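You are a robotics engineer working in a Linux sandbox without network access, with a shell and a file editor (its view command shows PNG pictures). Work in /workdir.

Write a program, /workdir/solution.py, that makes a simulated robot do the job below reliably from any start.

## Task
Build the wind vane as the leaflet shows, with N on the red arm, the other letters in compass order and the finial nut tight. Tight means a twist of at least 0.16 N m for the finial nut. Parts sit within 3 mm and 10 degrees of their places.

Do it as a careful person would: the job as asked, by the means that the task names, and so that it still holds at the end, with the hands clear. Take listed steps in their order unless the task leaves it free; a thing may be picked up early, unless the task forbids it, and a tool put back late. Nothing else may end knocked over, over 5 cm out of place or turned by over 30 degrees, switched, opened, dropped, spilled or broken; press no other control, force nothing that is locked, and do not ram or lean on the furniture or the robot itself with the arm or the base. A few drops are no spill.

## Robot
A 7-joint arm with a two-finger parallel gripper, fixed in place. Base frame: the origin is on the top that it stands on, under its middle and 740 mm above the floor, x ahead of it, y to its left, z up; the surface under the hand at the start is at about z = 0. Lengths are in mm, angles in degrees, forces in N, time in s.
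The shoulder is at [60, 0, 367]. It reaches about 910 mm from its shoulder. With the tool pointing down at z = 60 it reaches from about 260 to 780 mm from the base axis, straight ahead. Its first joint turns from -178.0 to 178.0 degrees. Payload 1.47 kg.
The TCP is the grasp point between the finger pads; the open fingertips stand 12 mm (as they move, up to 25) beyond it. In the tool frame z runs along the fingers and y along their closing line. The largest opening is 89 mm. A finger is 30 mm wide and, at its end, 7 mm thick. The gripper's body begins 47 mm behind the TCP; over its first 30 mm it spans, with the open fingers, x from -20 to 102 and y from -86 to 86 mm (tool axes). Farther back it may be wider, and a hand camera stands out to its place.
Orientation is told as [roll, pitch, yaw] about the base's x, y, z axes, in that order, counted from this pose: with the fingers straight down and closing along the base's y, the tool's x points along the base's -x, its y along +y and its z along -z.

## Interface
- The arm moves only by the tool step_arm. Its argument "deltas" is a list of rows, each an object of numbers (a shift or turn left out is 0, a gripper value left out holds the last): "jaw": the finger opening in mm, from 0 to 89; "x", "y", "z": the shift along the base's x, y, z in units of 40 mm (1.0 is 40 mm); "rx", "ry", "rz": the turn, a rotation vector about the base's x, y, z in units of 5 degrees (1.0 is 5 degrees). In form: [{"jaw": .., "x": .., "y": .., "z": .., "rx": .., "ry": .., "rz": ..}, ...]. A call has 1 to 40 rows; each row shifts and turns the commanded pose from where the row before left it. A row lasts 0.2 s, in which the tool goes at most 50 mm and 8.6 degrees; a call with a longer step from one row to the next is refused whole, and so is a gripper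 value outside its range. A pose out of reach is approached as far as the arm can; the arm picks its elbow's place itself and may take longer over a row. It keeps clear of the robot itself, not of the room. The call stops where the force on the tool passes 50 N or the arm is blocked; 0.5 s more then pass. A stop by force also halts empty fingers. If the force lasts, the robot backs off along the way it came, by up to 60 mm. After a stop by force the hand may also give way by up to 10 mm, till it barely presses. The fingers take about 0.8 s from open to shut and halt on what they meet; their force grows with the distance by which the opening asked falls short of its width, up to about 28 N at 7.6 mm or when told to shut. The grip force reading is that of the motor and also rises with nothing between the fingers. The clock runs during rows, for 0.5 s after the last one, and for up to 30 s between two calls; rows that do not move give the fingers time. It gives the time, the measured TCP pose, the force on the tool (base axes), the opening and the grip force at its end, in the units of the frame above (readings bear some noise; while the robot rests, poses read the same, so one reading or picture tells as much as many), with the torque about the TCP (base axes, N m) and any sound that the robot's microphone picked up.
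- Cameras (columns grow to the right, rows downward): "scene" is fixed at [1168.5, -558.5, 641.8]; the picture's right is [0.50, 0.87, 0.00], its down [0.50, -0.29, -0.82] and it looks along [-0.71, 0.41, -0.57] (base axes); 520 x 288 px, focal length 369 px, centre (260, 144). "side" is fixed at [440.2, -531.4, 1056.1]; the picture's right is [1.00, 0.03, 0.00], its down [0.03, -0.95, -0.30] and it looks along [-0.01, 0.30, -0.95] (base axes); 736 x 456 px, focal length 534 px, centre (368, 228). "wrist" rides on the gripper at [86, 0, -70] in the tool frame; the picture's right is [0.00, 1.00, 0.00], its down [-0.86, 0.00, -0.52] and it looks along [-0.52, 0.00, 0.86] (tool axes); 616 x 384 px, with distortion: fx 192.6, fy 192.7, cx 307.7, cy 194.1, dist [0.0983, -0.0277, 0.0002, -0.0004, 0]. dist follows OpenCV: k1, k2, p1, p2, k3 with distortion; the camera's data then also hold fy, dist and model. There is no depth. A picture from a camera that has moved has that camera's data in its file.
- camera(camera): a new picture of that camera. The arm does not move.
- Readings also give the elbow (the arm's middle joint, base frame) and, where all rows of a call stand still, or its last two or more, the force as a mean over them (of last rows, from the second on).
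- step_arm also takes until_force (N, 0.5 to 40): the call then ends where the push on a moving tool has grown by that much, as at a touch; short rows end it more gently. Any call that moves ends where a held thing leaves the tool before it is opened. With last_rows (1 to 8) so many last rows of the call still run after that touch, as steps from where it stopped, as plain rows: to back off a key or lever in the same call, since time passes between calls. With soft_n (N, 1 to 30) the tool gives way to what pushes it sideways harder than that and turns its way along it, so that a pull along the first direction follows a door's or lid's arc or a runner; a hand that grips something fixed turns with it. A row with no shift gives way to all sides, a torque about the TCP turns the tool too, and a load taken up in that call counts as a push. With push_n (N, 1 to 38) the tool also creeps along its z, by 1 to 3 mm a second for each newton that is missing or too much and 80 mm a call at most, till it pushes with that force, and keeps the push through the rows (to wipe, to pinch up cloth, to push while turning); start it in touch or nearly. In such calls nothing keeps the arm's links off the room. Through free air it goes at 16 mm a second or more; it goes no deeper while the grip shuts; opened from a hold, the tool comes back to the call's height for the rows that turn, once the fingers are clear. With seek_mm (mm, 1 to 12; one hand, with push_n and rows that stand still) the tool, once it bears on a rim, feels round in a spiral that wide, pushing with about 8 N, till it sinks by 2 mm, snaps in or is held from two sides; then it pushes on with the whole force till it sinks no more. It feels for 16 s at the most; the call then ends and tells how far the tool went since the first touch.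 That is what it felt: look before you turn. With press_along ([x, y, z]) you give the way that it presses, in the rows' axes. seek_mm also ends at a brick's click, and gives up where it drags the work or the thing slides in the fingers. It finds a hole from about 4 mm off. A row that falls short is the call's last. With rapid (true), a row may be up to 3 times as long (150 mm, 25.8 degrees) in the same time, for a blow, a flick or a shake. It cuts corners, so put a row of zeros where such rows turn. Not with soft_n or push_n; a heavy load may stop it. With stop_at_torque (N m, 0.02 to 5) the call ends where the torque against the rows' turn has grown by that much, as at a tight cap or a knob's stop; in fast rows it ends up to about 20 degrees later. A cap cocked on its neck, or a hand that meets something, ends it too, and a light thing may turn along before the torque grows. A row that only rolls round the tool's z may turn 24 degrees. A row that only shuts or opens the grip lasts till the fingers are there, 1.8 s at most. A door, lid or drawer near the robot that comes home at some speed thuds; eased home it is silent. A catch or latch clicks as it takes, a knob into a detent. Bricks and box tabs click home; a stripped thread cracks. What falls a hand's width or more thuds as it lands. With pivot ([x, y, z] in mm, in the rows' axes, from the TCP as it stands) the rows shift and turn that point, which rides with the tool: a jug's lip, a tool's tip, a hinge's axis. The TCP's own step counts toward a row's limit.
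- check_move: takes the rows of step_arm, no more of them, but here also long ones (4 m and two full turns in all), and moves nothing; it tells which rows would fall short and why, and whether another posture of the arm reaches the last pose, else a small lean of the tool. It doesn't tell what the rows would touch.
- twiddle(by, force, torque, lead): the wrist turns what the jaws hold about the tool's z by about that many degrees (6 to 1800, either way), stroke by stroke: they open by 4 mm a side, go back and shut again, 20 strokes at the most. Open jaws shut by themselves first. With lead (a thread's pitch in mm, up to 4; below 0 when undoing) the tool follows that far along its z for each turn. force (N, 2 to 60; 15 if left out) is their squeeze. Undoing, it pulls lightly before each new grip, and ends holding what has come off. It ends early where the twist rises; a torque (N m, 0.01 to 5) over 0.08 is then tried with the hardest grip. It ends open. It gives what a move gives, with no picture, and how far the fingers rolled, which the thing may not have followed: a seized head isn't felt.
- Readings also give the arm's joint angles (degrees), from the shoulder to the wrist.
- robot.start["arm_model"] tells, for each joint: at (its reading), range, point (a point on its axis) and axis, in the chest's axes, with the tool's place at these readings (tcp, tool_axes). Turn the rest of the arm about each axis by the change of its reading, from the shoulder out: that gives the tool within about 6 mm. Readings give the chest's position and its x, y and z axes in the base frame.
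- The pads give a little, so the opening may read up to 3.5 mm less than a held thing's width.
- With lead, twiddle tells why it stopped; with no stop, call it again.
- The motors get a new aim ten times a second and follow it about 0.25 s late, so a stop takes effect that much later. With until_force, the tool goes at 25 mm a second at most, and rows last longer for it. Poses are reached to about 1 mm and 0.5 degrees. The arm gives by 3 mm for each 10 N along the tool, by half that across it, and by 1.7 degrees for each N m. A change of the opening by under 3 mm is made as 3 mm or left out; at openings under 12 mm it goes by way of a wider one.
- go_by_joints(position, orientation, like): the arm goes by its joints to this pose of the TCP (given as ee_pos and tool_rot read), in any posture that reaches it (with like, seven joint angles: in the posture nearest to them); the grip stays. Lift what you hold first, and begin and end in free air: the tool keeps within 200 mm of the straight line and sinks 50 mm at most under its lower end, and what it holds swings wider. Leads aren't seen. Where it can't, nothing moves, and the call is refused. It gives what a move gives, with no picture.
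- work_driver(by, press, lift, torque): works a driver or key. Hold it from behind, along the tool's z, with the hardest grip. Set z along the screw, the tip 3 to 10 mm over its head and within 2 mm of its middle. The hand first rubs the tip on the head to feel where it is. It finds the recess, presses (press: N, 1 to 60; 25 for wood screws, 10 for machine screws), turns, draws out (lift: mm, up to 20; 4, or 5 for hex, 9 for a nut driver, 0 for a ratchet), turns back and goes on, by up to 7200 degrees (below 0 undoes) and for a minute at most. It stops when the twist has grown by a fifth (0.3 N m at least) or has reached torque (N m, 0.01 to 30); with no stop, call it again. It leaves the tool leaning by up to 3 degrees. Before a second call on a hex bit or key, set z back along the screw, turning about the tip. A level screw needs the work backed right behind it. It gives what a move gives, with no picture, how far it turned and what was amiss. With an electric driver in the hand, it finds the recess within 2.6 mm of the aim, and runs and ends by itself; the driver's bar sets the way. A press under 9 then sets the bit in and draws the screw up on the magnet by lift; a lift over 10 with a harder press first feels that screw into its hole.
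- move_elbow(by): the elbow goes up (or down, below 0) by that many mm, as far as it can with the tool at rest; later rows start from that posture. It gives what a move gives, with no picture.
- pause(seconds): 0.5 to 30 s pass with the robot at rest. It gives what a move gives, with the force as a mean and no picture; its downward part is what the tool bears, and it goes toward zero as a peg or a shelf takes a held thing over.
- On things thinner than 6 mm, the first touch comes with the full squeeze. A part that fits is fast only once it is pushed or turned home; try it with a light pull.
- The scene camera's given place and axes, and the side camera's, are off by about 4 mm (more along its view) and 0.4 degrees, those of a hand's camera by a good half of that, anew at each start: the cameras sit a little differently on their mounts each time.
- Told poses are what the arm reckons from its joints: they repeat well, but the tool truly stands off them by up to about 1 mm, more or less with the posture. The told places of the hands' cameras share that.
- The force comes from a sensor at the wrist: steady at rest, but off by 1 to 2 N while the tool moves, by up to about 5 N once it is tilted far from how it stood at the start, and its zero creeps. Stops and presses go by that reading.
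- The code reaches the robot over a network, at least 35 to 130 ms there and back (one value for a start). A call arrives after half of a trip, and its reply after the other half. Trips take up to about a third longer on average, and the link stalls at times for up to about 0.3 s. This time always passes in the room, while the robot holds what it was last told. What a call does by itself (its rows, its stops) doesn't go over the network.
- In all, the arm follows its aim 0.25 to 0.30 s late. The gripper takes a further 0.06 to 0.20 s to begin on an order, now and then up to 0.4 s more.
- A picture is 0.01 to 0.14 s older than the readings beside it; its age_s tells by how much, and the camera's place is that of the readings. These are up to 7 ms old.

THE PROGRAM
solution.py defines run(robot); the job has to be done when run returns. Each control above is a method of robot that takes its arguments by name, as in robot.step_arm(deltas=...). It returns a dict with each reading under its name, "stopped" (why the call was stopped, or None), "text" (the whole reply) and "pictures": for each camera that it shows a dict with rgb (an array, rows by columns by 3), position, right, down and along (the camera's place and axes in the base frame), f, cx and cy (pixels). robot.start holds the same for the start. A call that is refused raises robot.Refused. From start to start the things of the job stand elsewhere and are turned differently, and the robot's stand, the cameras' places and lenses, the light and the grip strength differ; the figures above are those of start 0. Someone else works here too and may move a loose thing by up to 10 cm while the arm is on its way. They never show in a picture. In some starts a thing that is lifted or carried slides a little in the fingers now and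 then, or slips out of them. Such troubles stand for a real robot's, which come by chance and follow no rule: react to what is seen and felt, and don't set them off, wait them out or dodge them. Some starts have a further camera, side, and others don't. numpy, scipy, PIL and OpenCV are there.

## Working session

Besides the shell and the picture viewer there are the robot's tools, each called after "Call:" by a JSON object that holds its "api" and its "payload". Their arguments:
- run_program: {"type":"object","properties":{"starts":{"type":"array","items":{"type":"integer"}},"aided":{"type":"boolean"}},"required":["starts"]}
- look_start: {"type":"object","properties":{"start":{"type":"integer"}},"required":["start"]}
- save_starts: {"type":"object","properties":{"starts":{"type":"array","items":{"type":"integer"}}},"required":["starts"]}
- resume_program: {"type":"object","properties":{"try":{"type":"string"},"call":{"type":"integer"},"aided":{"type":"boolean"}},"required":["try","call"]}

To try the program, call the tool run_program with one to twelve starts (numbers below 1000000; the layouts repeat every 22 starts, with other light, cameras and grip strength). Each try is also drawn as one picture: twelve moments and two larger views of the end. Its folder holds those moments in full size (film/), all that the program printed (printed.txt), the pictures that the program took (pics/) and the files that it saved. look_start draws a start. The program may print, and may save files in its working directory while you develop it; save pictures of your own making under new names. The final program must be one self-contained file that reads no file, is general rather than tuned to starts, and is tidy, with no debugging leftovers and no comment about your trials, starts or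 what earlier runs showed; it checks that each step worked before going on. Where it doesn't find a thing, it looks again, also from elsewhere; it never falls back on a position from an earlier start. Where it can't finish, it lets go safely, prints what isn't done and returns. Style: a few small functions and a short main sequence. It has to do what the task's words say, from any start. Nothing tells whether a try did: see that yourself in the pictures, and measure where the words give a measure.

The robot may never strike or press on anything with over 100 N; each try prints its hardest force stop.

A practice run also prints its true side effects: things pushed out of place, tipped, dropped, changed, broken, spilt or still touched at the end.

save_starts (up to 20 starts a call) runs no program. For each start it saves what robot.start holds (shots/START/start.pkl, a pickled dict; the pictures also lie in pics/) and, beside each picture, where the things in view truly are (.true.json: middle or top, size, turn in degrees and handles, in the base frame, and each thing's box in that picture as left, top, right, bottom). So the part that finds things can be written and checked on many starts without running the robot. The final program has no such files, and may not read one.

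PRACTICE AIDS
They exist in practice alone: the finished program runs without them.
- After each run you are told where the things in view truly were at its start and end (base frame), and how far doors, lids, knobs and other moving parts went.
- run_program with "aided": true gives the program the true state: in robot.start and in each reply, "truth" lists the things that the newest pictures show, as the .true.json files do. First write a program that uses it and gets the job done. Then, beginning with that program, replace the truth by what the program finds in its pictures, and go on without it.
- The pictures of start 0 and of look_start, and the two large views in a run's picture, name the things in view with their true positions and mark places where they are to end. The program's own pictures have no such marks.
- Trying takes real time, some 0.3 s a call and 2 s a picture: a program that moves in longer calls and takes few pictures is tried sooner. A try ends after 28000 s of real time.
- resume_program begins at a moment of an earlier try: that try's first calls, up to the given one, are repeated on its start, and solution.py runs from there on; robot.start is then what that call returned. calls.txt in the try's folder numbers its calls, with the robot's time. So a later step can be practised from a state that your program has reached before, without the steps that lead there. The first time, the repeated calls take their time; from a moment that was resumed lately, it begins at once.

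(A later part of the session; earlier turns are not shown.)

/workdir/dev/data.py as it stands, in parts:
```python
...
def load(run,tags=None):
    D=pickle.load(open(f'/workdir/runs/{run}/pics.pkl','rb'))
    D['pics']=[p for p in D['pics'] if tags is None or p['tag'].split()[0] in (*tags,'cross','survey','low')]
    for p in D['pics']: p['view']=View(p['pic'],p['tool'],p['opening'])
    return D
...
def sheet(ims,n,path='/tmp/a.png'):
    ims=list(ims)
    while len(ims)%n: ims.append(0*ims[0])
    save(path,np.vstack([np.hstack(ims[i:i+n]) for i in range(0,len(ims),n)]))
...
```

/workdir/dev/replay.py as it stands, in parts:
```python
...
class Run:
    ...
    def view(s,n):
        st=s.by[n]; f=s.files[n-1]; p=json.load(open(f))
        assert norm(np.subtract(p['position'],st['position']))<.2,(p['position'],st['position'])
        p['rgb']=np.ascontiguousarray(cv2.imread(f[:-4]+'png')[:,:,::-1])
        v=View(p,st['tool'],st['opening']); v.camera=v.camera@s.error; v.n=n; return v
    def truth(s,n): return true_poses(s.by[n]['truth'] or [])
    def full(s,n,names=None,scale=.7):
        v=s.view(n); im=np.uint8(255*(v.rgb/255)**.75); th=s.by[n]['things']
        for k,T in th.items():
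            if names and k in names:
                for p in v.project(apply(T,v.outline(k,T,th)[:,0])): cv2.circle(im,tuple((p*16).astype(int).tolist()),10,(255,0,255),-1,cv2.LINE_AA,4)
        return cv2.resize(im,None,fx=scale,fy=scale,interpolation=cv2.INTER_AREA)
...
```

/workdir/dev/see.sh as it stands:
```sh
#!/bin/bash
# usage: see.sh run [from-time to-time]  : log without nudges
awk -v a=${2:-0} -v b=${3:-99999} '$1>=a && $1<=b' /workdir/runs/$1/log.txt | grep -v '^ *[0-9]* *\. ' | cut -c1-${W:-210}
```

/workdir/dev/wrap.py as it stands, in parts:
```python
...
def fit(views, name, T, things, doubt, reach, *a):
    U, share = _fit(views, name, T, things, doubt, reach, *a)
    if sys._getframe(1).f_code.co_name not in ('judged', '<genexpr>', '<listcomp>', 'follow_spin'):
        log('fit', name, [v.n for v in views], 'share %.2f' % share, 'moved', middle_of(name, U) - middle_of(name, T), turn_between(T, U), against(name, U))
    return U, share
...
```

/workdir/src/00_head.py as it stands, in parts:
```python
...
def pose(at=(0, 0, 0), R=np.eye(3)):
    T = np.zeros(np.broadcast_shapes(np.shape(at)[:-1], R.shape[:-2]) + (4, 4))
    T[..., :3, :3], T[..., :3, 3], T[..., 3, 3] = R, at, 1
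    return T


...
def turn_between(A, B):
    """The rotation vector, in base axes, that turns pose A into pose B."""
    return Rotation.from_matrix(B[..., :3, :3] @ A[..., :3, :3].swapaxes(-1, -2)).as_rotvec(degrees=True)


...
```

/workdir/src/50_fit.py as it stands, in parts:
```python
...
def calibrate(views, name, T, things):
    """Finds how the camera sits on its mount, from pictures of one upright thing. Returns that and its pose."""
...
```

```bash
cd /workdir; W=190 dev/see.sh 026_start4 0 330
```

```text
    0  survey
    3   shut 0.0 F [0.1 0.1 0. ] lean 0
   12   -> look views[1, 2, 3] 1s
   12   -> search cross 0.60 err[ 0.6 -8.2 -0.2][  0.  -0. 180.] cross 0.59 err[ 0.5 -8.3 -0.1][ 0.  0. 90.] cross 0.58 err[ 1.1 -6.7 -0.2][ 0.  0. -1.] 1s
   17   -> look views[4, 5] 0s
   17   -> search cross 0.62 err[ 1.5 -5.1 -0.4][ 0.  0. 89.] cross 0.61 err[ 1.5 -5.1 -0.4][  0.   0. 179.] cross 0.57 err[ 1.4 -5.  -0.4][ -0.   0. -91.] 2s
   25   -> look views[6, 7] 0s
   25   -> search leaflet 0.80 err[ 0.9 -6.5 -0.6][1. 0. 1.] leaflet 0.49 err[ 36.6 -34.1   0.1][ -0.  -0. -10.] leaflet 0.49 err[130.8 -85.4  -0. ][  0.   0. -86.] 0s
   53   -> look views[8, 9, 10, 11, 12, 13, 14, 15] 2s
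   75   -> look views[16, 17, 18, 19] 1s
   75   -> search board 0.77 err[-2.6  3.  -0.8][-0.  0. -1.] board 0.77 err[-1.2  2.6 -0.2][ 0.  0. -1.] board 0.77 err[-2.6  3.  -0.8][-0.  0. -1.] 2s
   75   -> search rest 0.62 err[ 0.5  1.7 -0.3][-0.  0. -0.] rest 0.58 err[ 0.6  1.7 -0.2][  0.   0. 180.] rest 0.49 err[ 3.9  9.6 -0.1][   0.    0. -177.] 1s
   75   -> search N 0.58 err[-2.3 -0.1 -0.1][  -0.   -0. -174.] N 0.58 err[-2.6 -0.9 -0.1][-0. -0.  2.] N 0.57 err[-2.3 -1.4 -0.9][-1. -1.  1.] 4s
   75   -> search vane 0.76 err[2.3 3.5 0.4][ 0. -0.  0.] vane 0.74 err[2.7 3.4 0.6][ 0. -0.  0.] vane 0.71 err[2.3 3.5 0.2][ 1. -0. -0.] 7s
   75   -> search nut 0.81 err[1.  2.4 0.3]0.0 nut 0.80 err[1.  2.4 0.3]0.0 nut 0.80 err[1.  2.4 0.3]0.0 2s
   75   -> search scoop 0.81 err[ 0.8 -2.3 -5.8][-8. -1. -0.] scoop 0.80 err[ 0.8 -2.  -6.8][-5. -2. -0.] scoop 0.80 err[ 0.8 -1.9 -6.7][-4. -2. -1.] 6s
   75   -> search E 0.85 err[-0.4  0.1 -0.3][-0.  0. -1.] E 0.72 err[-0.3  0.2 -0.2][  -0.   -0. -180.] S 0.71 err[-1.5 -5.3  4. ][ 4. -2. -1.] 11s
   75   -> search hub 0.71 err[ 0.3 -0.2  0.1][ 0. -0.] hub 0.70 err[ 0.1 -0.1  0.1][0. 3.] hub 0.69 err[ 0.2 -0.1  0.1][ 0. 15.] 10s
   75   -> search cover 0.88 err[ 0.6 -1.3 -0.4]0.0 cover 0.88 err[ 0.6 -1.3 -0.4]0.0 cover 0.88 err[ 0.6 -1.2 -0.4]0.0 3s
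   75   -> search bearing 0.77 err[ 1.3 -1.2 -0.3]0.0 bearing 0.77 err[ 1.3 -1.1 -0.4]0.0 bearing 0.77 err[ 1.3 -1.2 -0.3]0.0 2s
   75   discovered board err[-2.6  3.  -0.8][-0.  0. -1.] | rest err[ 0.5  1.7 -0.3][-0.  0. -0.] | scoop 1 err[ 0.8 -2.3 -5.8][-8. -1. -0.] | nut err[1.  2.4 0.3]0.0 | scoop 2 err[0.4 4.3 1
   75  advance N
   75   inspect N
  122    -> look views[20, 21, 22] 1s
  122    -> search N 0.62 err[-1.7 -2.4 -0.4][0. 0. 1.] N 0.58 err[-1.7 -2.3 -0.3][  -0.    0. -179.] N 0.57 err[-1.7 -2.5 -1.6][ 1. -0.  1.] 1s
  122    fit W [20, 21, 22] share 0.36 moved [ 1.7 -2.3 -0.5] [-0.1 -0.5 -6. ] err[-1.1 -1.5 -0.4][-0. -1. -7.]
  122    -> search W 0.71 err[-1.5 -2.8 -0. ][ 0.  0. -1.] W 0.70 err[-1.5 -2.8 -0.1][  0.  -0. 179.] W 0.66 err[-0.6 -2.  -0.8][ -6.  -4. 179.] 2s
  122   direct_plan N
  122   -> direct_plan Plan(Hold(w5 c0 skew0) lean 0 at [559.4 217.3  14.4] up [-0. -0.  1.]) 1s
  122   pick N Hold(w5 c0 skew0)
  133    fit N [23] share 0.53 moved [ 2.   0.2 -0.3] [ 0.4 -1.3 -0.3] err[ 0.3 -2.2 -0.7][ 0. -1.  1.]
  138    shut 5.3 F [0.6 0.  0.1] lean 1
  141   -> pick Hold(w5 c0 skew0) 0s
  141   slide_on N Plan(Hold(w5 c0 skew0) lean 0 at [559.4 217.3  14.4] up [-0. -0.  1.])
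  141    carry N Plan(Hold(w5 c0 skew0) lean 0 at [559.4 217.3  14.4] up [-0. -0.  1.]) 21.5
  145    fit N [24] share 0.35 moved [ 0.9 -1.8  0.6] [-0.5  0.8  0.5] err[ 0.2 -2.2 -0.6][-0.  1.  0.]
  145    INHAND N lean 0 camup 0.0 nominal err[-0.7 -0.4 -1.2][ 0.  0. -0.] used err[-0.7 -0.4 -1.2][ 0.  0. -0.] w 5.3
  145    fit cross [24] share 0.60 moved [-4.7  2.8 -2.9] [-0.2  0.1 -0. ] err[-3.3  1.2 -2.2][-0.  0. -0.]
  148    lower 6
  159    -> lower False 0s
  161    lower 6
  172    -> lower False 0s
  173    lower 6
  185    -> lower False 0s
  186    lower 6
  198    -> lower False 0s
  199    lower 6
  212    -> lower False 0s
  213    lower 6
  235    -> lower True 0s
  235    release N Hold(w5 c0 skew0)
  239    confirm N
  248     -> look views[25, 26] 1s
  248     fit cross [25, 26] share 0.30 moved [ 0.5  0.1 -0. ] [ 0.2 -0.  -0.6] err[-2.8  1.4 -2.2][ 0.  0. -1.]
  248     follow_cross
  263      -> look views[27, 28, 29] 1s
  263      -> search cross 0.65 err[-1.3 -0.8  0.9][ 0. -0.  1.] cross 0.65 err[-1.3 -0.8  0.9][ 0. -0.  1.] 0s
  263     fit N [25, 26] share 0.14 moved [ 0.5 -1.6 -3.7] [-0.7  0.6 -2.4] err[ 0.4 -1.7 -3.1][-0.  1. -2.]
  277     -> look views[30, 31, 32] 1s
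  277     fit cross [30, 31, 32] share 0.42 moved [0.1 0.7 0. ] [-0.1 -0.2 -0.6] err[-1.2 -0.1  0.9][ 0. -0.  0.]
  277     fit N [30, 31, 32] share 0.35 moved [-0.6  2.8  0.3] [ 0.3 -0.5  0.5] err[-1.3  2.6  1.4][ 0. -1.  1.]
  277     lose N
  277    !! confirm it does not sit on its seat
  277   !! slide_on it does not sit on its seat
  288   -> look views[33, 34] 1s
  288   fit cross [33, 34] share 0.40 moved [ 0.  -2.  -0.5] [0.1 0.1 0.1] err[-1.1 -2.1  0.5][ 0. -0.  0.]
  288   follow_cross
  306    -> look views[35, 36, 37] 1s
  306    -> search cross 0.67 err[-0.5 -0.8  1.3][ 0. -0.  1.] cross 0.67 err[-0.5 -0.8  1.3][ 0. -0.  1.] 0s
  306  !! advance it does not sit on its seat
  306  advance N
  306   find_again N
  318    -> look views[38, 39, 40] 2s
  318    -> search N 0.52 err[-2.5 -4.4 -5.9][-0. -0. -1.] N 0.50 err[-1.5 -2.9 -2.2][ 0.  0. -5.] N 0.50 err[-1.6 -2.9 -2.2][ 0.  0. -5.] 1s
  318    discovered N err[-2.5 -4.4 -5.9][-0. -0. -1.] |
  318   -> find_again True 3s
  318   inspect N
```

```bash
cd /workdir && W=190 dev/see.sh 026_start11 80 330; echo ======; W=190 dev/see.sh 026_start2 80 420
```

```text
  104    -> look views[17, 18, 19] 1s
  104    -> search N 0.62 err[ 0.6  3.4 -0.2][ 0.  0. -3.] N 0.59 err[ 0.4  3.2 -0.1][  0.  -0. 176.] N 0.59 err[ 0.4  3.2 -0.1][  0.  -0. 176.] 1s
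  104    fit hub [17, 18, 19] share 0.35 moved [2.  1.3 1.8] [0.9 0.1 1.3] err[-0.2  3.9 -1.6][ 1. -1.]
  104    -> search hub 0.62 err[-0.1  4.  -0.4][ 0. -1.] hub 0.62 err[-0.1  4.1 -0.3][0. 1.] hub 0.60 err[-0.1  4.1 -0.3][  0. -15.] 1s
  104    fit W [17, 18, 19] share 0.41 moved [ 2.  -1.2  0.1] [ 0.5  0.4 -0.2] err[-0.   1.1 -0.7][ 1.  0. -0.]
  104    -> search W 0.62 err[ 2.6  3.7 -0.4][  0.  -0. 180.] W 0.61 err[ 0.7  1.6 -0.7][ -3.  -3. 179.] W 0.60 err[ 0.7  1.6 -0.7][ 2. -2. -1.] 2s
  104    fit S [17, 18, 19] share 0.25 moved [ 0.7 -1.1  0.9] [-0.7 -0.8  0.6] err[-2.7  1.2  0.4][-1. -1. -0.]
  104    -> search S 0.69 err[-0.3  1.5 -0.5][ 0. -0.  0.] S 0.63 err[-0.4  1.7 -0.5][ -0.  -0. 180.] S 0.60 err[-1.   4.5  1. ][-5. -1. -1.] 2s
  104   inspect scoop 1
  125    -> look views[20, 21, 22] 2s
  125    -> search scoop 0.71 err[-2.8  2.8 -1.5][-20.  22.  -1.] scoop 0.47 err[-3.8  4.1  2.6][12. 41.  5.] scoop 0.46 err[-0.7 -1.3 -2.9][-56.  -1.  -1.] 1s
  125    fit bearing [20, 21, 22] share 0.48 moved [-1.3  0.3 -0.9] [ 0.6  1.  -0.1] err[-3.3  3.3 -0.6]1.0
  125   staging_plan scoop 1 None
  125   -> staging_plan Plan(Hold(w14 c18 skew0) lean 0 at [583.4  85.9  12.1] up [ 0. -1.  0.]) 4s
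  125   pick scoop 1 Hold(w14 c18 skew0)
  135    fit scoop 1 [23] share 0.60 moved [-0.6 -2.6 -0.6] [-0.6  0.7  0.8] err[-3.4  0.2 -2.1][-21.  22.  -0.]
  139    shut 14.0 F [ 0.  -0.3  0.3] lean 16
  142   -> pick Hold(w14 c18 skew0) 0s
  142   set_down scoop 1 Plan(Hold(w14 c18 skew0) lean 0 at [583.4  85.9  12.1] up [ 0. -1.  0.])
  142    carry scoop 1 Plan(Hold(w14 c18 skew0) lean 0 at [583.4  85.9  12.1] up [ 0. -1.  0.]) 20
  150    fit scoop 1 [24] share 0.54 moved [-0.4 -0.6  0.5] [ 0.5  1.  -0.8] err[-0.4 -0.5 -1.6][ 1. -2. -1.]
  150    INHAND scoop 1 lean 0 camup 0.0 nominal err[ 0.   0.1 -2.1][ 0. -3.  0.] used err[-0.4 -0.5 -1.6][ 1. -2. -1.] w 13.7
  152    lower 10
  160    -> lower True 0s
  160    release scoop 1 Hold(w14 c18 skew0)
  164  advance N
  164   inspect N
  179    -> look views[25, 26, 27] 1s
  179    -> search N 0.59 err[-2.6  3.1 -0.6][ 0.  0. -1.] N 0.56 err[-2.6  3.6 -1.6][0. 0. 0.] N 0.55 err[-3.1  2.5 -0.3][ -0.  -0. 177.] 1s
  179    fit hub [25, 26, 27] share 0.29 moved [-2.1 -0.1 -0.6] [-0.   0.7  1.9] err[-2.2  3.9 -0.9][1. 1.]
  179    -> search hub 0.62 err[-3.4  4.1 -0.4][ 0. -1.] hub 0.58 err[-3.4  4.1 -0.8][ 2. -0.] hub 0.58 err[-3.4  4.1 -0.8][ 2. -0.] 2s
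  179    fit W [25, 26, 27] share 0.29 moved [-0.4  0.9 -2.2] [-0.5  0.4  1.6] err[-0.2  2.  -2.7][-0.  0.  1.]
  179    -> search W 0.60 err[-1.3  2.3  0.1][  0.  -0. 179.] W 0.59 err[-1.9 -0.3 -0.4][ 2. -3. -0.] W 0.57 err[-1.1  0.1  0.1][-0.  0.  8.] 2s
  179    fit S [25, 26, 27] share 0.33 moved [-0.7  0.5 -1.9] [-3.1  0.1 -0.4] err[-0.9  2.  -2.4][-3.  0. -0.]
  179    -> search S 0.73 err[-4.   2.9 -0.6][-0.  0. -2.] S 0.64 err[-3.4  1.6 -0.4][-4. -2. -1.] S 0.63 err[-4.   2.7 -0.5][  0.  -0. 177.] 2s
  179   direct_plan N
  179   -> direct_plan Plan(Hold(w5 c0 skew0) lean 1 at [287.8 136.3  14. ] up [-0.  0.  1.]) 1s
  179   pick N Hold(w5 c0 skew0)
  193    fit N [28] share 0.50 moved [ 0.2 -1.7 -0.5] [-0.9  0.3 -0.7] err[-2.1  1.5 -1.2][-1.  0. -0.]
  198    shut 4.7 F [ 0.1 -0.1  0. ] lean 1
  201   -> pick Hold(w5 c0 skew0) 0s
  201   slide_on N Plan(Hold(w5 c0 skew0) lean 1 at [287.8 136.3  14. ] up [-0.  0.  1.])
  201    carry N Plan(Hold(w5 c0 skew0) lean 1 at [287.8 136.3  14. ] up [-0.  0.  1.]) 21.5
  209    fit N [29] share 0.56 moved [ 0.1 -0.7  0.4] [-0.3  1.5 -1.1] err[-1.5 -2.5 -1.3][-0.  2. -2.]
  209    INHAND N lean 0 camup -0.0 nominal err[-1.6 -1.9 -1.6][ 0.  0. -0.] used err[-1.5 -2.5 -1.3][-0.  2. -2.] w 4.7
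  209    fit cross [29] share 0.49 moved [ 0.5 -4.5 -1.2] [-0.2  0.1  0.2] err[-1.4 -3.2 -2.2][ 0.  1. -0.]
  211    lower 6
  225    -> lower False 0s
  227    lower 6
  246    -> lower True 0s
  246    release N Hold(w5 c0 skew0)
  250    confirm N
  264     -> look views[30, 31] 1s
  264     fit cross [30, 31] share 0.27 moved [-1.3  1.4  0.7] [ 0.  -0.1  0.4] err[-2.7 -1.8 -1.5][0. 0. 0.]
  264     follow_cross
  282      -> look views[32, 33, 34] 1s
  282      -> search cross 0.63 err[-1.6  2.5 -0.7][-0.  0. -0.] cross 0.63 err[-1.6  2.5 -0.7][-0.  0. -0.] 0s
  282     fit N [30, 31] share 0.27 moved [-1.8 -1.9  3.2] [-0.5 -0.4  8.3] err[-3.3  1.3  2.6][-0. -0.  7.]
  294     -> look views[35, 36, 37] 1s
  294     fit cross [35, 36, 37] share 0.36 moved [-1.2 -0.9 -1.1] [ 0.2  0.1 -0.1] err[-2.8  1.6 -1.8][ 0.  0. -0.]
  294     follow_cross
  312      -> look views[38, 39, 40] 1s
  312      -> search cross 0.62 err[-2.   2.3 -0.5][-0.  0. -0.] cross 0.62 err[-2.   2.3 -0.5][-0.  0. -0.] 0s
  312     fit N [35, 36, 37] share 0.27 moved [-1.9 -1.  -0.3] [-0.1 -2.1 -0.4] err[-3.7  1.9 -0.9][-0. -2. -2.]
  312     lose N
  312    !! confirm it does not sit on its seat
  312   !! slide_on it does not sit on its seat
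  322   -> look views[41, 42] 1s
  322   fit cross [41, 42] share 0.35 moved [1.1 0.1 1.5] [0.5 0.1 0.3] err[-0.9  2.3  1. ][ 0.  0. -0.]
  322   follow_cross
======
  108    -> look views[18, 19, 20] 2s
  108    -> search N 0.83 err[-0.5 -0.1 -0.2][-0. -0.  0.] N 0.77 err[-0.5 -0.3 -0.2][   0.   -0. -180.] 0s
  108    fit hub [18, 19, 20] share 0.50 moved [ 0.7 -0.5 -0.3] [-0.   0.1  0.3] err[-0.3 -1.1 -0.7][ 0. -1.]
  108   direct_plan N
  108   -> direct_plan Plan(Hold(w5 c0 skew0) lean 0 at [ 430.8 -275.7   14.2] up [-0.  0.  1.]) 1s
  108   pick N Hold(w5 c0 skew0)
  115    fit N [21] share 0.62 moved [-0.  -0.7 -0.3] [-0.1  0.5 -0. ] err[-0.5 -0.8 -0.5][-0.  0.  0.]
  119    shut 5.2 F [ 0.3 -0.1 -0.5] lean 1
  122   -> pick Hold(w5 c0 skew0) 0s
  122   slide_on N Plan(Hold(w5 c0 skew0) lean 0 at [ 430.8 -275.7   14.2] up [-0.  0.  1.])
  122    carry N Plan(Hold(w5 c0 skew0) lean 0 at [ 430.8 -275.7   14.2] up [-0.  0.  1.]) 21.5
  127    fit N [22] share 0.40 moved [ 0.1 -0.2 -0.2] [-0.9 -0.9  0.1] err[-1.4  0.  -1.1][-1. -1.  0.]
  127    INHAND N lean 0 camup -0.0 nominal err[-1.5  0.2 -0.8][-0.  0.  0.] used err[ -0.1  -1.3 -11.2][-19. -20.  -0.] w 5.2
  127    fit cross [22] share 0.62 moved [ 0.5  0.5 -0.9] [ 0.2 -0.   0. ] err[-0.4  0.1 -0.7][ 0. -0. -0.]
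  130    lower 6
  148    -> lower True 0s
  148    release N Hold(w5 c0 skew0)
  152    confirm N
  164     -> look views[23, 24] 2s
  164     fit cross [23, 24] share 0.62 moved [-0.1 -0.5  0.8] [-0.1  0.1 -0.1] err[-0.5 -0.4  0. ][ 0.  0. -0.]
  164     fit N [23, 24] share 0.14 moved [0.3 1.4 1.2] [ 0.3  0.7 -2. ] err[ 28.4 -51.1  35.1][ -0.   1. -92.]
  177     -> look views[25, 26, 27] 2s
  177     fit cross [25, 26, 27] share 0.55 moved [-0.1 -0.2 -0.2] [-0.2 -0.1  0.1] err[-0.6 -0.6 -0.2][-0. -0.  0.]
  177     fit N [25, 26, 27] share 0.12 moved [-0.6 -1.2 -0.6] [-0.5  1.7  0.6] err[ 27.6 -54.1  33.2][ -2.   1. -89.]
  177     lose N
  177    !! confirm it does not sit on its seat
  177   !! slide_on it does not sit on its seat
  188   -> look views[28, 29] 1s
  188   fit cross [28, 29] share 0.61 moved [0.1 0.1 0.4] [ 0.1  0.1 -0.1] err[-0.5 -0.5  0.2][-0.  0. -0.]
  188  !! advance it does not sit on its seat
  188  advance N
  188   find_again N
  201    -> look views[30, 31, 32] 2s
  201    -> search N 1.00 err[-0.4 -0.   0.1][-70. -71.  -1.] N 0.99 err[-0.4 -0.   0.1][-70. -71.  -1.] N 0.87 err[-0.4 -0.   0.1][-98.  96. 116.] 1s
  201    discovered N err[-0.4 -0.   0.1][-70. -71.  -1.] |
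  201   -> find_again True 3s
  201   inspect N
  221    -> look views[33, 34, 35] 3s
  221    -> search N 0.97 err[-0.1 -0.   0.4][-70. -71.  -1.] N 0.82 err[-0.1 -0.   0.4][-97.  97. 116.] N 0.82 err[-0.1 -0.   0.4][-97.  97. 116.] 1s
  221    fit scoop 1 [33, 34, 35] share 0.56 moved [ 0.5 -0.3  0.1] [-0.4 -0.1  0.3] err[-0.1 -0.3 -1. ][ 1. -2.  0.]
  221   direct_plan N
  221   -> direct_plan None 0s
  221   staging_plan N
  221    direct_plan N
  221    -> direct_plan None 0s
  221    direct_plan N
  221    -> direct_plan None 0s
  221    direct_plan N
  221    -> direct_plan None 0s
  221    direct_plan N
  221    -> direct_plan None 0s
  221    direct_plan N
  221    -> direct_plan None 0s
  221    direct_plan N
  221    -> direct_plan None 0s
  221    direct_plan N
  221    -> direct_plan None 0s
  221    direct_plan N
  221    -> direct_plan None 0s
  221    direct_plan N
  221    -> direct_plan None 0s
  221    direct_plan N
  221    -> direct_plan None 0s
  221    direct_plan N
  221    -> direct_plan None 0s
  221    direct_plan N
  221    -> direct_plan None 0s
  221    direct_plan N
  221    -> direct_plan None 0s
  221    direct_plan N
  221    -> direct_plan None 0s
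  221    direct_plan N
  221    -> direct_plan None 0s
  221    direct_plan N
  221    -> direct_plan None 0s
  221    direct_plan N
  221    -> direct_plan None 0s
  221    direct_plan N
  221    -> direct_plan None 0s
  221    direct_plan N
  221    -> direct_plan None 0s
  221    direct_plan N
  221    -> direct_plan None 0s
  221    direct_plan N
  221    -> direct_plan None 0s
  221    direct_plan N
  221    -> direct_plan None 0s
  221    direct_plan N
  221    -> direct_plan None 0s
  221    direct_plan N
  221    -> direct_plan None 0s
  221    direct_plan N
  221    -> direct_plan None 0s
  221    direct_plan N
  221    -> direct_plan None 0s
  221    direct_plan N
  221    -> direct_plan None 0s
  221    direct_plan N
  221    -> direct_plan None 0s
  221    direct_plan N
  221    -> direct_plan None 0s
  221    direct_plan N
  221    -> direct_plan None 0s
  221    direct_plan N
  221    -> direct_plan None 0s
  221    direct_plan N
  221    -> direct_plan None 0s
  221    direct_plan N
  221    -> direct_plan None 0s
  221    direct_plan N
  221    -> direct_plan None 0s
  221    direct_plan N
  221    -> direct_plan None 0s
  221    direct_plan N
  221    -> direct_plan None 0s
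  221   -> staging_plan None 6s
  221   staging_plan N
  221    staging_plan N
  221    -> staging_plan None 10s
  221    staging_plan N
  221    -> staging_plan None 7s
  221    staging_plan N
  221    -> staging_plan None 6s
  221    staging_plan N
  221    -> staging_plan None 6s
  221    staging_plan N
  221    -> staging_plan None 6s
  221    staging_plan N
  221    -> staging_plan None 6s
  221    staging_plan N
  221    -> staging_plan None 6s
  221    staging_plan N
  221    -> staging_plan None 7s
  221    staging_plan N
  221    -> staging_plan None 7s
  221    staging_plan N
  221    -> staging_plan None 7s
  221    staging_plan N
  221    -> staging_plan None 7s
  221    staging_plan N
  221    -> staging_plan None 7s
  221    staging_plan N
  221    -> staging_plan None 6s
  221    staging_plan N
  221    -> staging_plan None 6s
  221    staging_plan N
  221    -> staging_plan None 6s
  221    staging_plan N
  221    -> staging_plan None 6s
  221    staging_plan N
  221    -> staging_plan None 6s
  221    staging_plan N
  221    -> staging_plan None 6s
  221    staging_plan N
  221    -> staging_plan None 6s
  221    staging_plan N
  221    -> staging_plan None 7s
  221    staging_plan N
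  221    -> staging_plan None 10s
  221    staging_plan N
  221    -> staging_plan None 6s
  221    staging_plan N
  221    -> staging_plan None 7s
  221    staging_plan N
  221    -> staging_plan None 7s
  221    staging_plan N
  221    -> staging_plan None 7s
  221    staging_plan N
  221    -> staging_plan None 7s
  221    staging_plan N
  221    -> staging_plan None 11s
  221    staging_plan N
  221    -> staging_plan None 11s
  221    staging_plan N
  221    -> staging_plan None 7s
  221    staging_plan N
  221    -> staging_plan None 7s
  221    staging_plan N
  221    -> staging_plan None 11s
  221    staging_plan N
  221    -> staging_plan None 11s
  221    staging_plan N
  221    -> staging_plan None 7s
  221    staging_plan N
  221    -> staging_plan None 7s
  221    staging_plan N
  221    -> staging_plan None 9s
  221    staging_plan N
  221    -> staging_plan None 7s
  221   -> staging_plan None 269s
  221   inspect scoop 1
  263    -> look views[36, 37, 38] 3s
  263    -> search scoop 0.83 err[-0.1 -0.3 -0.9][ 2. -2. -1.] scoop 0.79 err[ 0.  -0.8  0.1][-7. -1.  0.] scoop 0.55 err[-0.1  5.9 -1.3][61. -0. -9.] 1s
  263    fit N [36, 37, 38] share 0.66 moved [-0.1 -0.2 -0.1] [-0.4  1.4 -0.2] err[-0.3 -0.3  0.2][-70. -70.  -0.]
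  263   staging_plan scoop 1 None
  263   -> staging_plan Plan(Hold(w14 c6 skew0) lean 0 at [283.  275.2  12.1] up [ 0. -1.  0.]) 3s
  263   pick scoop 1 Hold(w14 c6 skew0)
  271    fit scoop 1 [39] share 0.71 moved [ 0.4  0.5 -0. ] [-1.2  1.  -0.3] err[ 0.4  0.2 -1. ][ 0. -1. -1.]
  275    shut 13.7 F [-0.3 -0.3  0.2] lean 4
  278   -> pick Hold(w14 c6 skew0) 1s
  278   set_down scoop 1 Plan(Hold(w14 c6 skew0) lean 0 at [283.  275.2  12.1] up [ 0. -1.  0.])
  278    carry scoop 1 Plan(Hold(w14 c6 skew0) lean 0 at [283.  275.2  12.1] up [ 0. -1.  0.]) 20
  283    fit scoop 1 [40] share 0.57 moved [-0.6  0.  -0. ] [ 0.3 -0.4 -0.4] err[-0.2 -0.2 -1.3][  1. 180.   0.]
  283    INHAND scoop 1 lean 0 camup 0.0 nominal err[ 0.4 -0.2 -1.3][  -0. -180.    0.] used err[-0.2 -0.2 -1.3][  1. 180.   0.] w 13.7
  284    lower 10
  294    -> lower True 0s
  294    release scoop 1 Hold(w14 c6 skew0)
  298  advance N
  298   inspect N
  310    -> look views[41, 42, 43] 3s
  310    -> search N 0.98 err[-0.4  0.1  0.2][-70. -71.  -1.] N 0.81 err[-0.4  0.1  0.2][-98.  96. 116.] N 0.81 err[-0.4  0.1  0.2][-98.  96. 116.] 1s
  310   direct_plan N
  310   -> direct_plan None 0s
  310   staging_plan N
  310    direct_plan N
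  310    -> direct_plan None 0s
  310    direct_plan N
  310    -> direct_plan None 0s
  310    direct_plan N
  310    -> direct_plan None 0s
  310    direct_plan N
  310    -> direct_plan None 0s
  310    direct_plan N
  310    -> direct_plan None 0s
  310    direct_plan N
  310    -> direct_plan None 0s
  310    direct_plan N
  310    -> direct_plan None 0s
  310    direct_plan N
  310    -> direct_plan None 0s
  310    direct_plan N
  310    -> direct_plan None 0s
  310    direct_plan N
  310    -> direct_plan None 0s
  310    direct_plan N
  310    -> direct_plan None 0s
  310    direct_plan N
  310    -> direct_plan None 0s
  310    direct_plan N
  310    -> direct_plan None 0s
  310    direct_plan N
  310    -> direct_plan None 0s
  310    direct_plan N
  310    -> direct_plan None 0s
  310    direct_plan N
  310    -> direct_plan None 0s
  310    direct_plan N
  310    -> direct_plan None 0s
  310    direct_plan N
  310    -> direct_plan None 0s
  310    direct_plan N
  310    -> direct_plan None 0s
  310    direct_plan N
  310    -> direct_plan None 0s
  310    direct_plan N
  310    -> direct_plan None 0s
  310    direct_plan N
  310    -> direct_plan None 0s
  310    direct_plan N
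  310    -> direct_plan None 0s
  310    direct_plan N
  310    -> direct_plan None 0s
  310    direct_plan N
  310    -> direct_plan None 0s
  310    direct_plan N
  310    -> direct_plan None 0s
  310    direct_plan N
  310    -> direct_plan None 0s
  310    direct_plan N
  310    -> direct_plan None 0s
  310    direct_plan N
  310    -> direct_plan None 0s
  310    direct_plan N
  310    -> direct_plan None 0s
  310    direct_plan N
  310    -> direct_plan None 0s
  310    direct_plan N
  310    -> direct_plan None 0s
  310    direct_plan N
  310    -> direct_plan None 0s
  310    direct_plan N
  310    -> direct_plan None 0s
  310    direct_plan N
  310    -> direct_plan None 0s
  310    direct_plan N
  310    -> direct_plan None 0s
  310   -> staging_plan None 8s
  310   staging_plan N
  310    staging_plan N
  310    -> staging_plan None 8s
  310    staging_plan N
  310    -> staging_plan None 8s
  310    staging_plan N
  310    -> staging_plan None 5s
  310    staging_plan N
  310    -> staging_plan None 8s
  310    staging_plan N
  310    -> staging_plan None 8s
  310    staging_plan N
  310    -> staging_plan None 8s
  310    staging_plan N
  310    -> staging_plan None 8s
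  310    staging_plan N
  310    -> staging_plan None 8s
  310    staging_plan N
  310    -> staging_plan None 8s
  310    staging_plan N
  310    -> staging_plan None 8s
  310    staging_plan N
  310    -> staging_plan None 8s
  310    staging_plan N
  310    -> staging_plan None 8s
  310    staging_plan N
  310    -> staging_plan None 8s
  310    staging_plan N
  310    -> staging_plan None 8s
  310    staging_plan N
  310    -> staging_plan None 8s
  310    staging_plan N
  310    -> staging_plan None 8s
  310    staging_plan N
  310    -> staging_plan None 8s
  310    staging_plan N
  310    -> staging_plan None 5s
  310    staging_plan N
  310    -> staging_plan None 8s
  310    staging_plan N
  310    -> staging_plan None 8s
  310    staging_plan N
  310    -> staging_plan None 8s
  310    staging_plan N
  310    -> staging_plan None 8s
  310    staging_plan N
  310    -> staging_plan None 8s
  310    staging_plan N
  310    -> staging_plan None 8s
  310    staging_plan N
  310    -> staging_plan None 5s
  310    staging_plan N
  310    -> staging_plan None 8s
  310    staging_plan N
  310    -> staging_plan None 8s
  310    staging_plan N
  310    -> staging_plan None 8s
  310    staging_plan N
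  310    -> staging_plan None 8s
  310    staging_plan N
  310    -> staging_plan None 8s
  310    staging_plan N
  310    -> staging_plan None 8s
  310    staging_plan N
  310    -> staging_plan None 8s
  310    staging_plan N
  310    -> staging_plan None 8s
  310    staging_plan N
  310    -> staging_plan None 8s
  310    staging_plan N
  310    -> staging_plan None 8s
  310    staging_plan N
  310    -> staging_plan None 8s
  310   -> staging_plan None 284s
  310   staging_plan N None
  310   -> staging_plan Plan(Hold(w30 c19 skew0) lean 1 at [ 594.4 -399.6   11.4] up [ 0.   1.  -0.2]) 1s
  310   pick N Hold(w30 c19 skew0)
  346    fit N [44] share 0.74 moved [ 0.4  0.2 -0.4] [ 0.1 -0.5 -0.1] err[-0.1  0.3 -0.2][-70. -70.  -1.]
  351    shut 30.0 F [ 0.2 -0.2  0.4] lean 1
  354   -> pick Hold(w30 c19 skew0) 1s
  354   set_down N Plan(Hold(w30 c19 skew0) lean 1 at [ 594.4 -399.6   11.4] up [ 0.   1.  -0.2])
  354    carry N Plan(Hold(w30 c19 skew0) lean 1 at [ 594.4 -399.6   11.4] up [ 0.   1.  -0.2]) 20
  358    fit N [45] share 0.61 moved [0.5 0.2 0.4] [-0.2 -0.3  0.5] err[ 0.1  0.  -0. ][-26. -96.   1.]
  358    INHAND N lean 1 camup 0.0 nominal err[-0.5 -0.2 -0.4][-26. -96.   0.] used err[ 0.1  0.  -0. ][-26. -96.   1.] w 30.0
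  359    lower 10
  369    -> lower True 0s
  369    release N Hold(w30 c19 skew0)
  373  advance N
  373   inspect N
  390    -> look views[46, 47, 48] 1s
  390    -> search N 0.99 err[-0.7 -0.6  0.3][-26. -96.   0.] N 0.81 err[-0.7 -0.6  0.3][ 132.  -36. -116.] N 0.27 err[ 4.8  0.4 20. ][  0.  -0. 108.] 1s
  390    fit E [46, 47, 48] share 0.60 moved [ 0.  -0.8  0.1] [ 0.3  0.2 -0.4] err[-0.2 -0.6  0.2][ 0.  0. -1.]
  390   direct_plan N
  390   -> direct_plan None 0s
  390   staging_plan N
  390    direct_plan N
  390    -> direct_plan None 0s
  390    direct_plan N
  390    -> direct_plan None 0s
  390    direct_plan N
  390    -> direct_plan None 0s
  390    direct_plan N
  390    -> direct_plan None 0s
  390    direct_plan N
  390    -> direct_plan None 0s
  390    direct_plan N
  390    -> direct_plan None 0s
  390    direct_plan N
  390    -> direct_plan None 0s
  390    direct_plan N
  390    -> direct_plan None 0s
  390    direct_plan N
  390    -> direct_plan None 0s
  390    direct_plan N
  390    -> direct_plan None 0s
  390    direct_plan N
  390    -> direct_plan None 0s
  390    direct_plan N
  390    -> direct_plan None 0s
  390    direct_plan N
  390    -> direct_plan None 0s
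  390    direct_plan N
  390    -> direct_plan None 0s
  390    direct_plan N
  390    -> direct_plan None 0s
  390    direct_plan N
  390    -> direct_plan None 0s
  390    direct_plan N
  390    -> direct_plan None 0s
  390    direct_plan N
  390    -> direct_plan None 0s
  390    direct_plan N
  390    -> direct_plan None 0s
  390    direct_plan N
  390    -> direct_plan None 0s
  390    direct_plan N
  390    -> direct_plan None 0s
  390    direct_plan N
  390    -> direct_plan None 0s
  390    direct_plan N
  390    -> direct_plan None 0s
  390    direct_plan N
  390    -> direct_plan None 0s
  390    direct_plan N
  390    -> direct_plan None 0s
  390    direct_plan N
  390    -> direct_plan None 0s
  390    direct_plan N
  390    -> direct_plan None 0s
  390    direct_plan N
  390    -> direct_plan None 0s
  390    direct_plan N
  390    -> direct_plan None 0s
  390    direct_plan N
  390    -> direct_plan None 0s
  390    direct_plan N
  390    -> direct_plan None 0s
  390    direct_plan N
  390    -> direct_plan None 0s
  390    direct_plan N
  390    -> direct_plan None 0s
  390    direct_plan N
  390    -> direct_plan None 0s
  390    direct_plan N
  390    -> direct_plan None 0s
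  390    direct_plan N
  390    -> direct_plan None 0s
  390   -> staging_plan None 8s
  390   staging_plan N
  390    staging_plan N
  390    -> staging_plan None 8s
  390    staging_plan N
  390    -> staging_plan None 8s
  390    staging_plan N
  390    -> staging_plan None 8s
  390    staging_plan N
  390    -> staging_plan None 4s
  390    staging_plan N
  390    -> staging_plan None 4s
  390    staging_plan N
  390    -> staging_plan None 8s
  390    staging_plan N
  390    -> staging_plan None 8s
  390    staging_plan N
  390    -> staging_plan None 8s
  390    staging_plan N
  390    -> staging_plan None 7s
  390    staging_plan N
  390    -> staging_plan None 8s
  390    staging_plan N
  390    -> staging_plan None 8s
  390    staging_plan N
  390    -> staging_plan None 8s
  390    staging_plan N
  390    -> staging_plan None 8s
  390    staging_plan N
  390    -> staging_plan None 8s
  390    staging_plan N
  390    -> staging_plan None 7s
  390    staging_plan N
  390    -> staging_plan None 7s
  390    staging_plan N
  390    -> staging_plan None 7s
  390    staging_plan N
  390    -> staging_plan None 8s
  390    staging_plan N
  390    -> staging_plan None 7s
  390    staging_plan N
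  390    -> staging_plan None 7s
  390    staging_plan N
  390    -> staging_plan None 7s
  390    staging_plan N
  390    -> staging_plan None 7s
  390    staging_plan N
  390    -> staging_plan None 4s
  390    staging_plan N
  390    -> staging_plan None 7s
  390    staging_plan N
  390    -> staging_plan None 7s
  390    staging_plan N
  390    -> staging_plan None 7s
  390    staging_plan N
  390    -> staging_plan None 7s
  390    staging_plan N
  390    -> staging_plan None 7s
  390    staging_plan N
  390    -> staging_plan None 7s
  390    staging_plan N
  390    -> staging_plan None 7s
  390    staging_plan N
  390    -> staging_plan None 7s
  390    staging_plan N
  390    -> staging_plan None 7s
  390    staging_plan N
  390    -> staging_plan None 7s
  390    staging_plan N
  390    -> staging_plan None 7s
  390    staging_plan N
  390    -> staging_plan None 7s
  390    staging_plan N
  390    -> staging_plan None 7s
  390   -> staging_plan None 259s
  390   staging_plan N None
  390   -> staging_plan Plan(Hold(w30 c16 skew0) lean 1 at [ 335.5 -234.    11.5] up [ 0.   1.  -0.2]) 1s
  390   pick N Hold(w30 c16 skew0)
```

```bash
cd /workdir
sed -i "s/| cut -c1/| grep -v -e 'direct_plan None' -e '  direct_plan [A-Za-z]' | cut -c1/" dev/see.sh
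cat > /tmp/c.py <<'EOF'
exec(open('/workdir/dev/replay.py').read())
for name in sys.argv[1:]:
    R=Run(name); err=R.error
    print(name,'error',err[:3,3],turn_between(pose(),err))
    first=[x for x in R.states if not x['n']][0]; N=max(x['n'] for x in R.states if x['n'] and x['clock']<=first['clock'])
    R.error=pose(); views=[R.view(n) for n in range(1,N+1)]; told=[v.camera for v in views]
    th={}
    for n in range(1,N+1): th.update(R.truth(n))
    things=dict(R.by[N]['things']); T=things['cross']
    print(' start',T[:3,3],'true',th['cross'][:3,3], 'f',views[0].focal/1.5)
    for k in range(4):
        for v,c in zip(views,told): v.camera=c
        e,U=calibrate(views,'cross',T if k<3 else th['cross'],things) if k in(0,3) else (e,U)
        if k in (1,2):
            for v,c in zip(views,told): v.camera=c@e
            e2,U=calibrate(views,'cross',U,things); e=e@e2
        print(' ',k,e[:3,3],turn_between(pose(),e),U[:3,3]-th['cross'][:3,3],[round(fit([v],'cross',U,things,[.01]*6,1.2)[1],2) for v in views])
EOF
export OMP_NUM_THREADS=1; python /tmp/c.py 026_start4 026_start11 026_start2 026_start18 2>&1 | sed 's/np.float64//g'
```

```text
026_start4 error [-1.4   0.29 -7.6 ] [-0.13  0.21  0.17]
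 start [485.33 287.86  -0.39] true [484. 293.   0.] f 192.6
  0 [-1.4   0.29 -7.6 ] [-0.13  0.21  0.17] [ 1.23 -1.31  0.72] [(0.0), (0.56), (0.56), (0.6), (0.51), (0.56), (0.45), (0.52), (0.49), (0.58), (0.0), (0.0), (0.3), (0.36), (0.16), (0.26), (0.52), (0.28), (0.19)]
  1 [ 1.38 -0.41 -9.87] [-0.08 -0.03 -0.01] [-0.11  0.92  0.32] [(0.0), (0.56), (0.6), (0.6), (0.51), (0.68), (0.53), (0.53), (0.53), (0.65), (0.0), (0.0), (0.59), (0.59), (0.5), (0.6), (0.58), (0.6), (0.61)]
  2 [ 1.39 -0.42 -9.85] [-0.08 -0.03 -0.01] [-0.11  0.91  0.3 ] [(0.0), (0.56), (0.6), (0.6), (0.52), (0.68), (0.53), (0.53), (0.53), (0.65), (0.0), (0.0), (0.59), (0.59), (0.51), (0.6), (0.58), (0.59), (0.61)]
  3 [ 1.37 -0.44 -9.83] [-0.08 -0.03 -0.01] [-0.1   0.91  0.27] [(0.0), (0.56), (0.6), (0.6), (0.51), (0.68), (0.53), (0.53), (0.53), (0.65), (0.0), (0.0), (0.59), (0.59), (0.51), (0.6), (0.58), (0.59), (0.61)]
026_start11 error [ 1.38 -1.97  2.57] [-0.22  0.16 -0.24]
 start [361.62  60.25   0.22] true [364.  60.   0.] f 192.6
  0 [ 1.38 -1.97  2.57] [-0.22  0.16 -0.24] [-2.45  1.68 -1.03] [(0.0), (0.18), (0.52), (0.48), (0.38), (0.12), (0.51), (0.37), (0.41), (0.29), (0.28), (0.35), (0.44), (0.43), (0.28), (0.35)]
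  1 [ 1.27 -1.94  2.97] [-0.17  0.17 -0.23] [-2.54  1.64 -1.33] [(0.0), (0.18), (0.52), (0.48), (0.38), (0.13), (0.52), (0.38), (0.43), (0.28), (0.28), (0.34), (0.44), (0.45), (0.27), (0.35)]
  2 [ 1.24 -1.96  3.13] [-0.16  0.18 -0.22] [-2.57  1.6  -1.46] [(0.0), (0.18), (0.51), (0.48), (0.38), (0.13), (0.52), (0.38), (0.43), (0.29), (0.28), (0.32), (0.44), (0.46), (0.26), (0.35)]
  3 [ 1.37 -2.02  2.66] [-0.22  0.16 -0.23] [-2.47  1.65 -1.12] [(0.0), (0.18), (0.52), (0.48), (0.38), (0.13), (0.52), (0.37), (0.41), (0.29), (0.28), (0.35), (0.44), (0.44), (0.27), (0.35)]
026_start2 error [-0.14 -2.51 -3.74] [-0.13 -0.29 -0.16]
 start [ 507.76 -202.46   -1.49] true [ 506. -201.    0.] f 192.6
  0 [-0.14 -2.51 -3.74] [-0.13 -0.29 -0.16] [-0.87 -0.54  0.11] [(0.6), (0.59), (0.49), (0.57), (0.75), (0.55), (0.57), (0.61), (0.62), (0.0), (0.55), (0.63), (0.16), (0.65), (0.6), (0.66), (0.66)]
  1 [-0.11 -2.46 -3.79] [-0.13 -0.29 -0.16] [-0.89 -0.53  0.2 ] [(0.61), (0.59), (0.5), (0.56), (0.75), (0.56), (0.56), (0.61), (0.62), (0.0), (0.55), (0.63), (0.16), (0.65), (0.6), (0.66), (0.66)]
  2 [-0.11 -2.45 -3.79] [-0.13 -0.29 -0.16] [-0.9  -0.53  0.21] [(0.61), (0.59), (0.5), (0.56), (0.75), (0.56), (0.56), (0.61), (0.62), (0.0), (0.55), (0.63), (0.16), (0.65), (0.6), (0.66), (0.66)]
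  3 [-0.11 -2.45 -3.79] [-0.13 -0.29 -0.16] [-0.89 -0.52  0.2 ] [(0.6), (0.59), (0.5), (0.56), (0.75), (0.56), (0.56), (0.61), (0.62), (0.0), (0.55), (0.63), (0.16), (0.65), (0.6), (0.66), (0.66)]
026_start18 error [1.05 1.51 0.75] [ 0.01  0.16 -0.08]
 start [433.48 200.86   0.4 ] true [435. 202.   0.] f 192.6
  0 [1.05 1.51 0.75] [ 0.01  0.16 -0.08] [ 0.49 -0.08  0.57] [(0.0), (0.64), (0.69), (0.69), (0.6), (0.59), (0.59), (0.63), (0.0), (0.66), (0.69), (0.48), (0.62), (0.7), (0.67), (0.59)]
  1 [1.06 1.54 0.73] [ 0.02  0.16 -0.09] [ 0.49 -0.08  0.6 ] [(0.0), (0.64), (0.69), (0.69), (0.6), (0.59), (0.59), (0.63), (0.0), (0.66), (0.69), (0.49), (0.62), (0.7), (0.67), (0.59)]
  2 [1.06 1.54 0.73] [ 0.02  0.16 -0.09] [ 0.49 -0.08  0.6 ] [(0.0), (0.64), (0.69), (0.69), (0.6), (0.59), (0.59), (0.63), (0.0), (0.66), (0.69), (0.49), (0.62), (0.7), (0.67), (0.59)]
  3 [1.04 1.5  0.77] [ 0.01  0.16 -0.08] [ 0.49 -0.08  0.54] [(0.0), (0.64), (0.69), (0.7), (0.6), (0.59), (0.59), (0.63), (0.0), (0.66), (0.69), (0.49), (0.62), (0.7), (0.67), (0.59)]
```

```bash
cd /workdir && cat > /tmp/c2.py <<'EOF'
exec(open('/workdir/dev/replay.py').read())
R=Run('026_start11')
print(json.load(open(R.files[3])))
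first=[x for x in R.states if not x['n']][0]
for n in (3,7,13,14,15,16): R.by[n]['things']['cross']=first['things']['cross']
sheet([R.full(n,['cross'],.6) for n in (3,7,13,14,15,16)],3)
EOF
export OMP_NUM_THREADS=1; python /tmp/c2.py
```

```text
{'position': [206.5, 49.8, 410.4], 'right': [-0.8929, -0.393, 0.2198], 'down': [-0.2116, 0.797, 0.5657], 'along': [-0.3975, 0.4587, -0.7948], 'f': 192.6, 'cx': 307.7, 'cy': 194.1, 'fy': 192.7, 'dist': [0.0983, -0.0277, 0.0002, -0.0004, 0], 'model': 'radial', 'age_s': 0.045}
```

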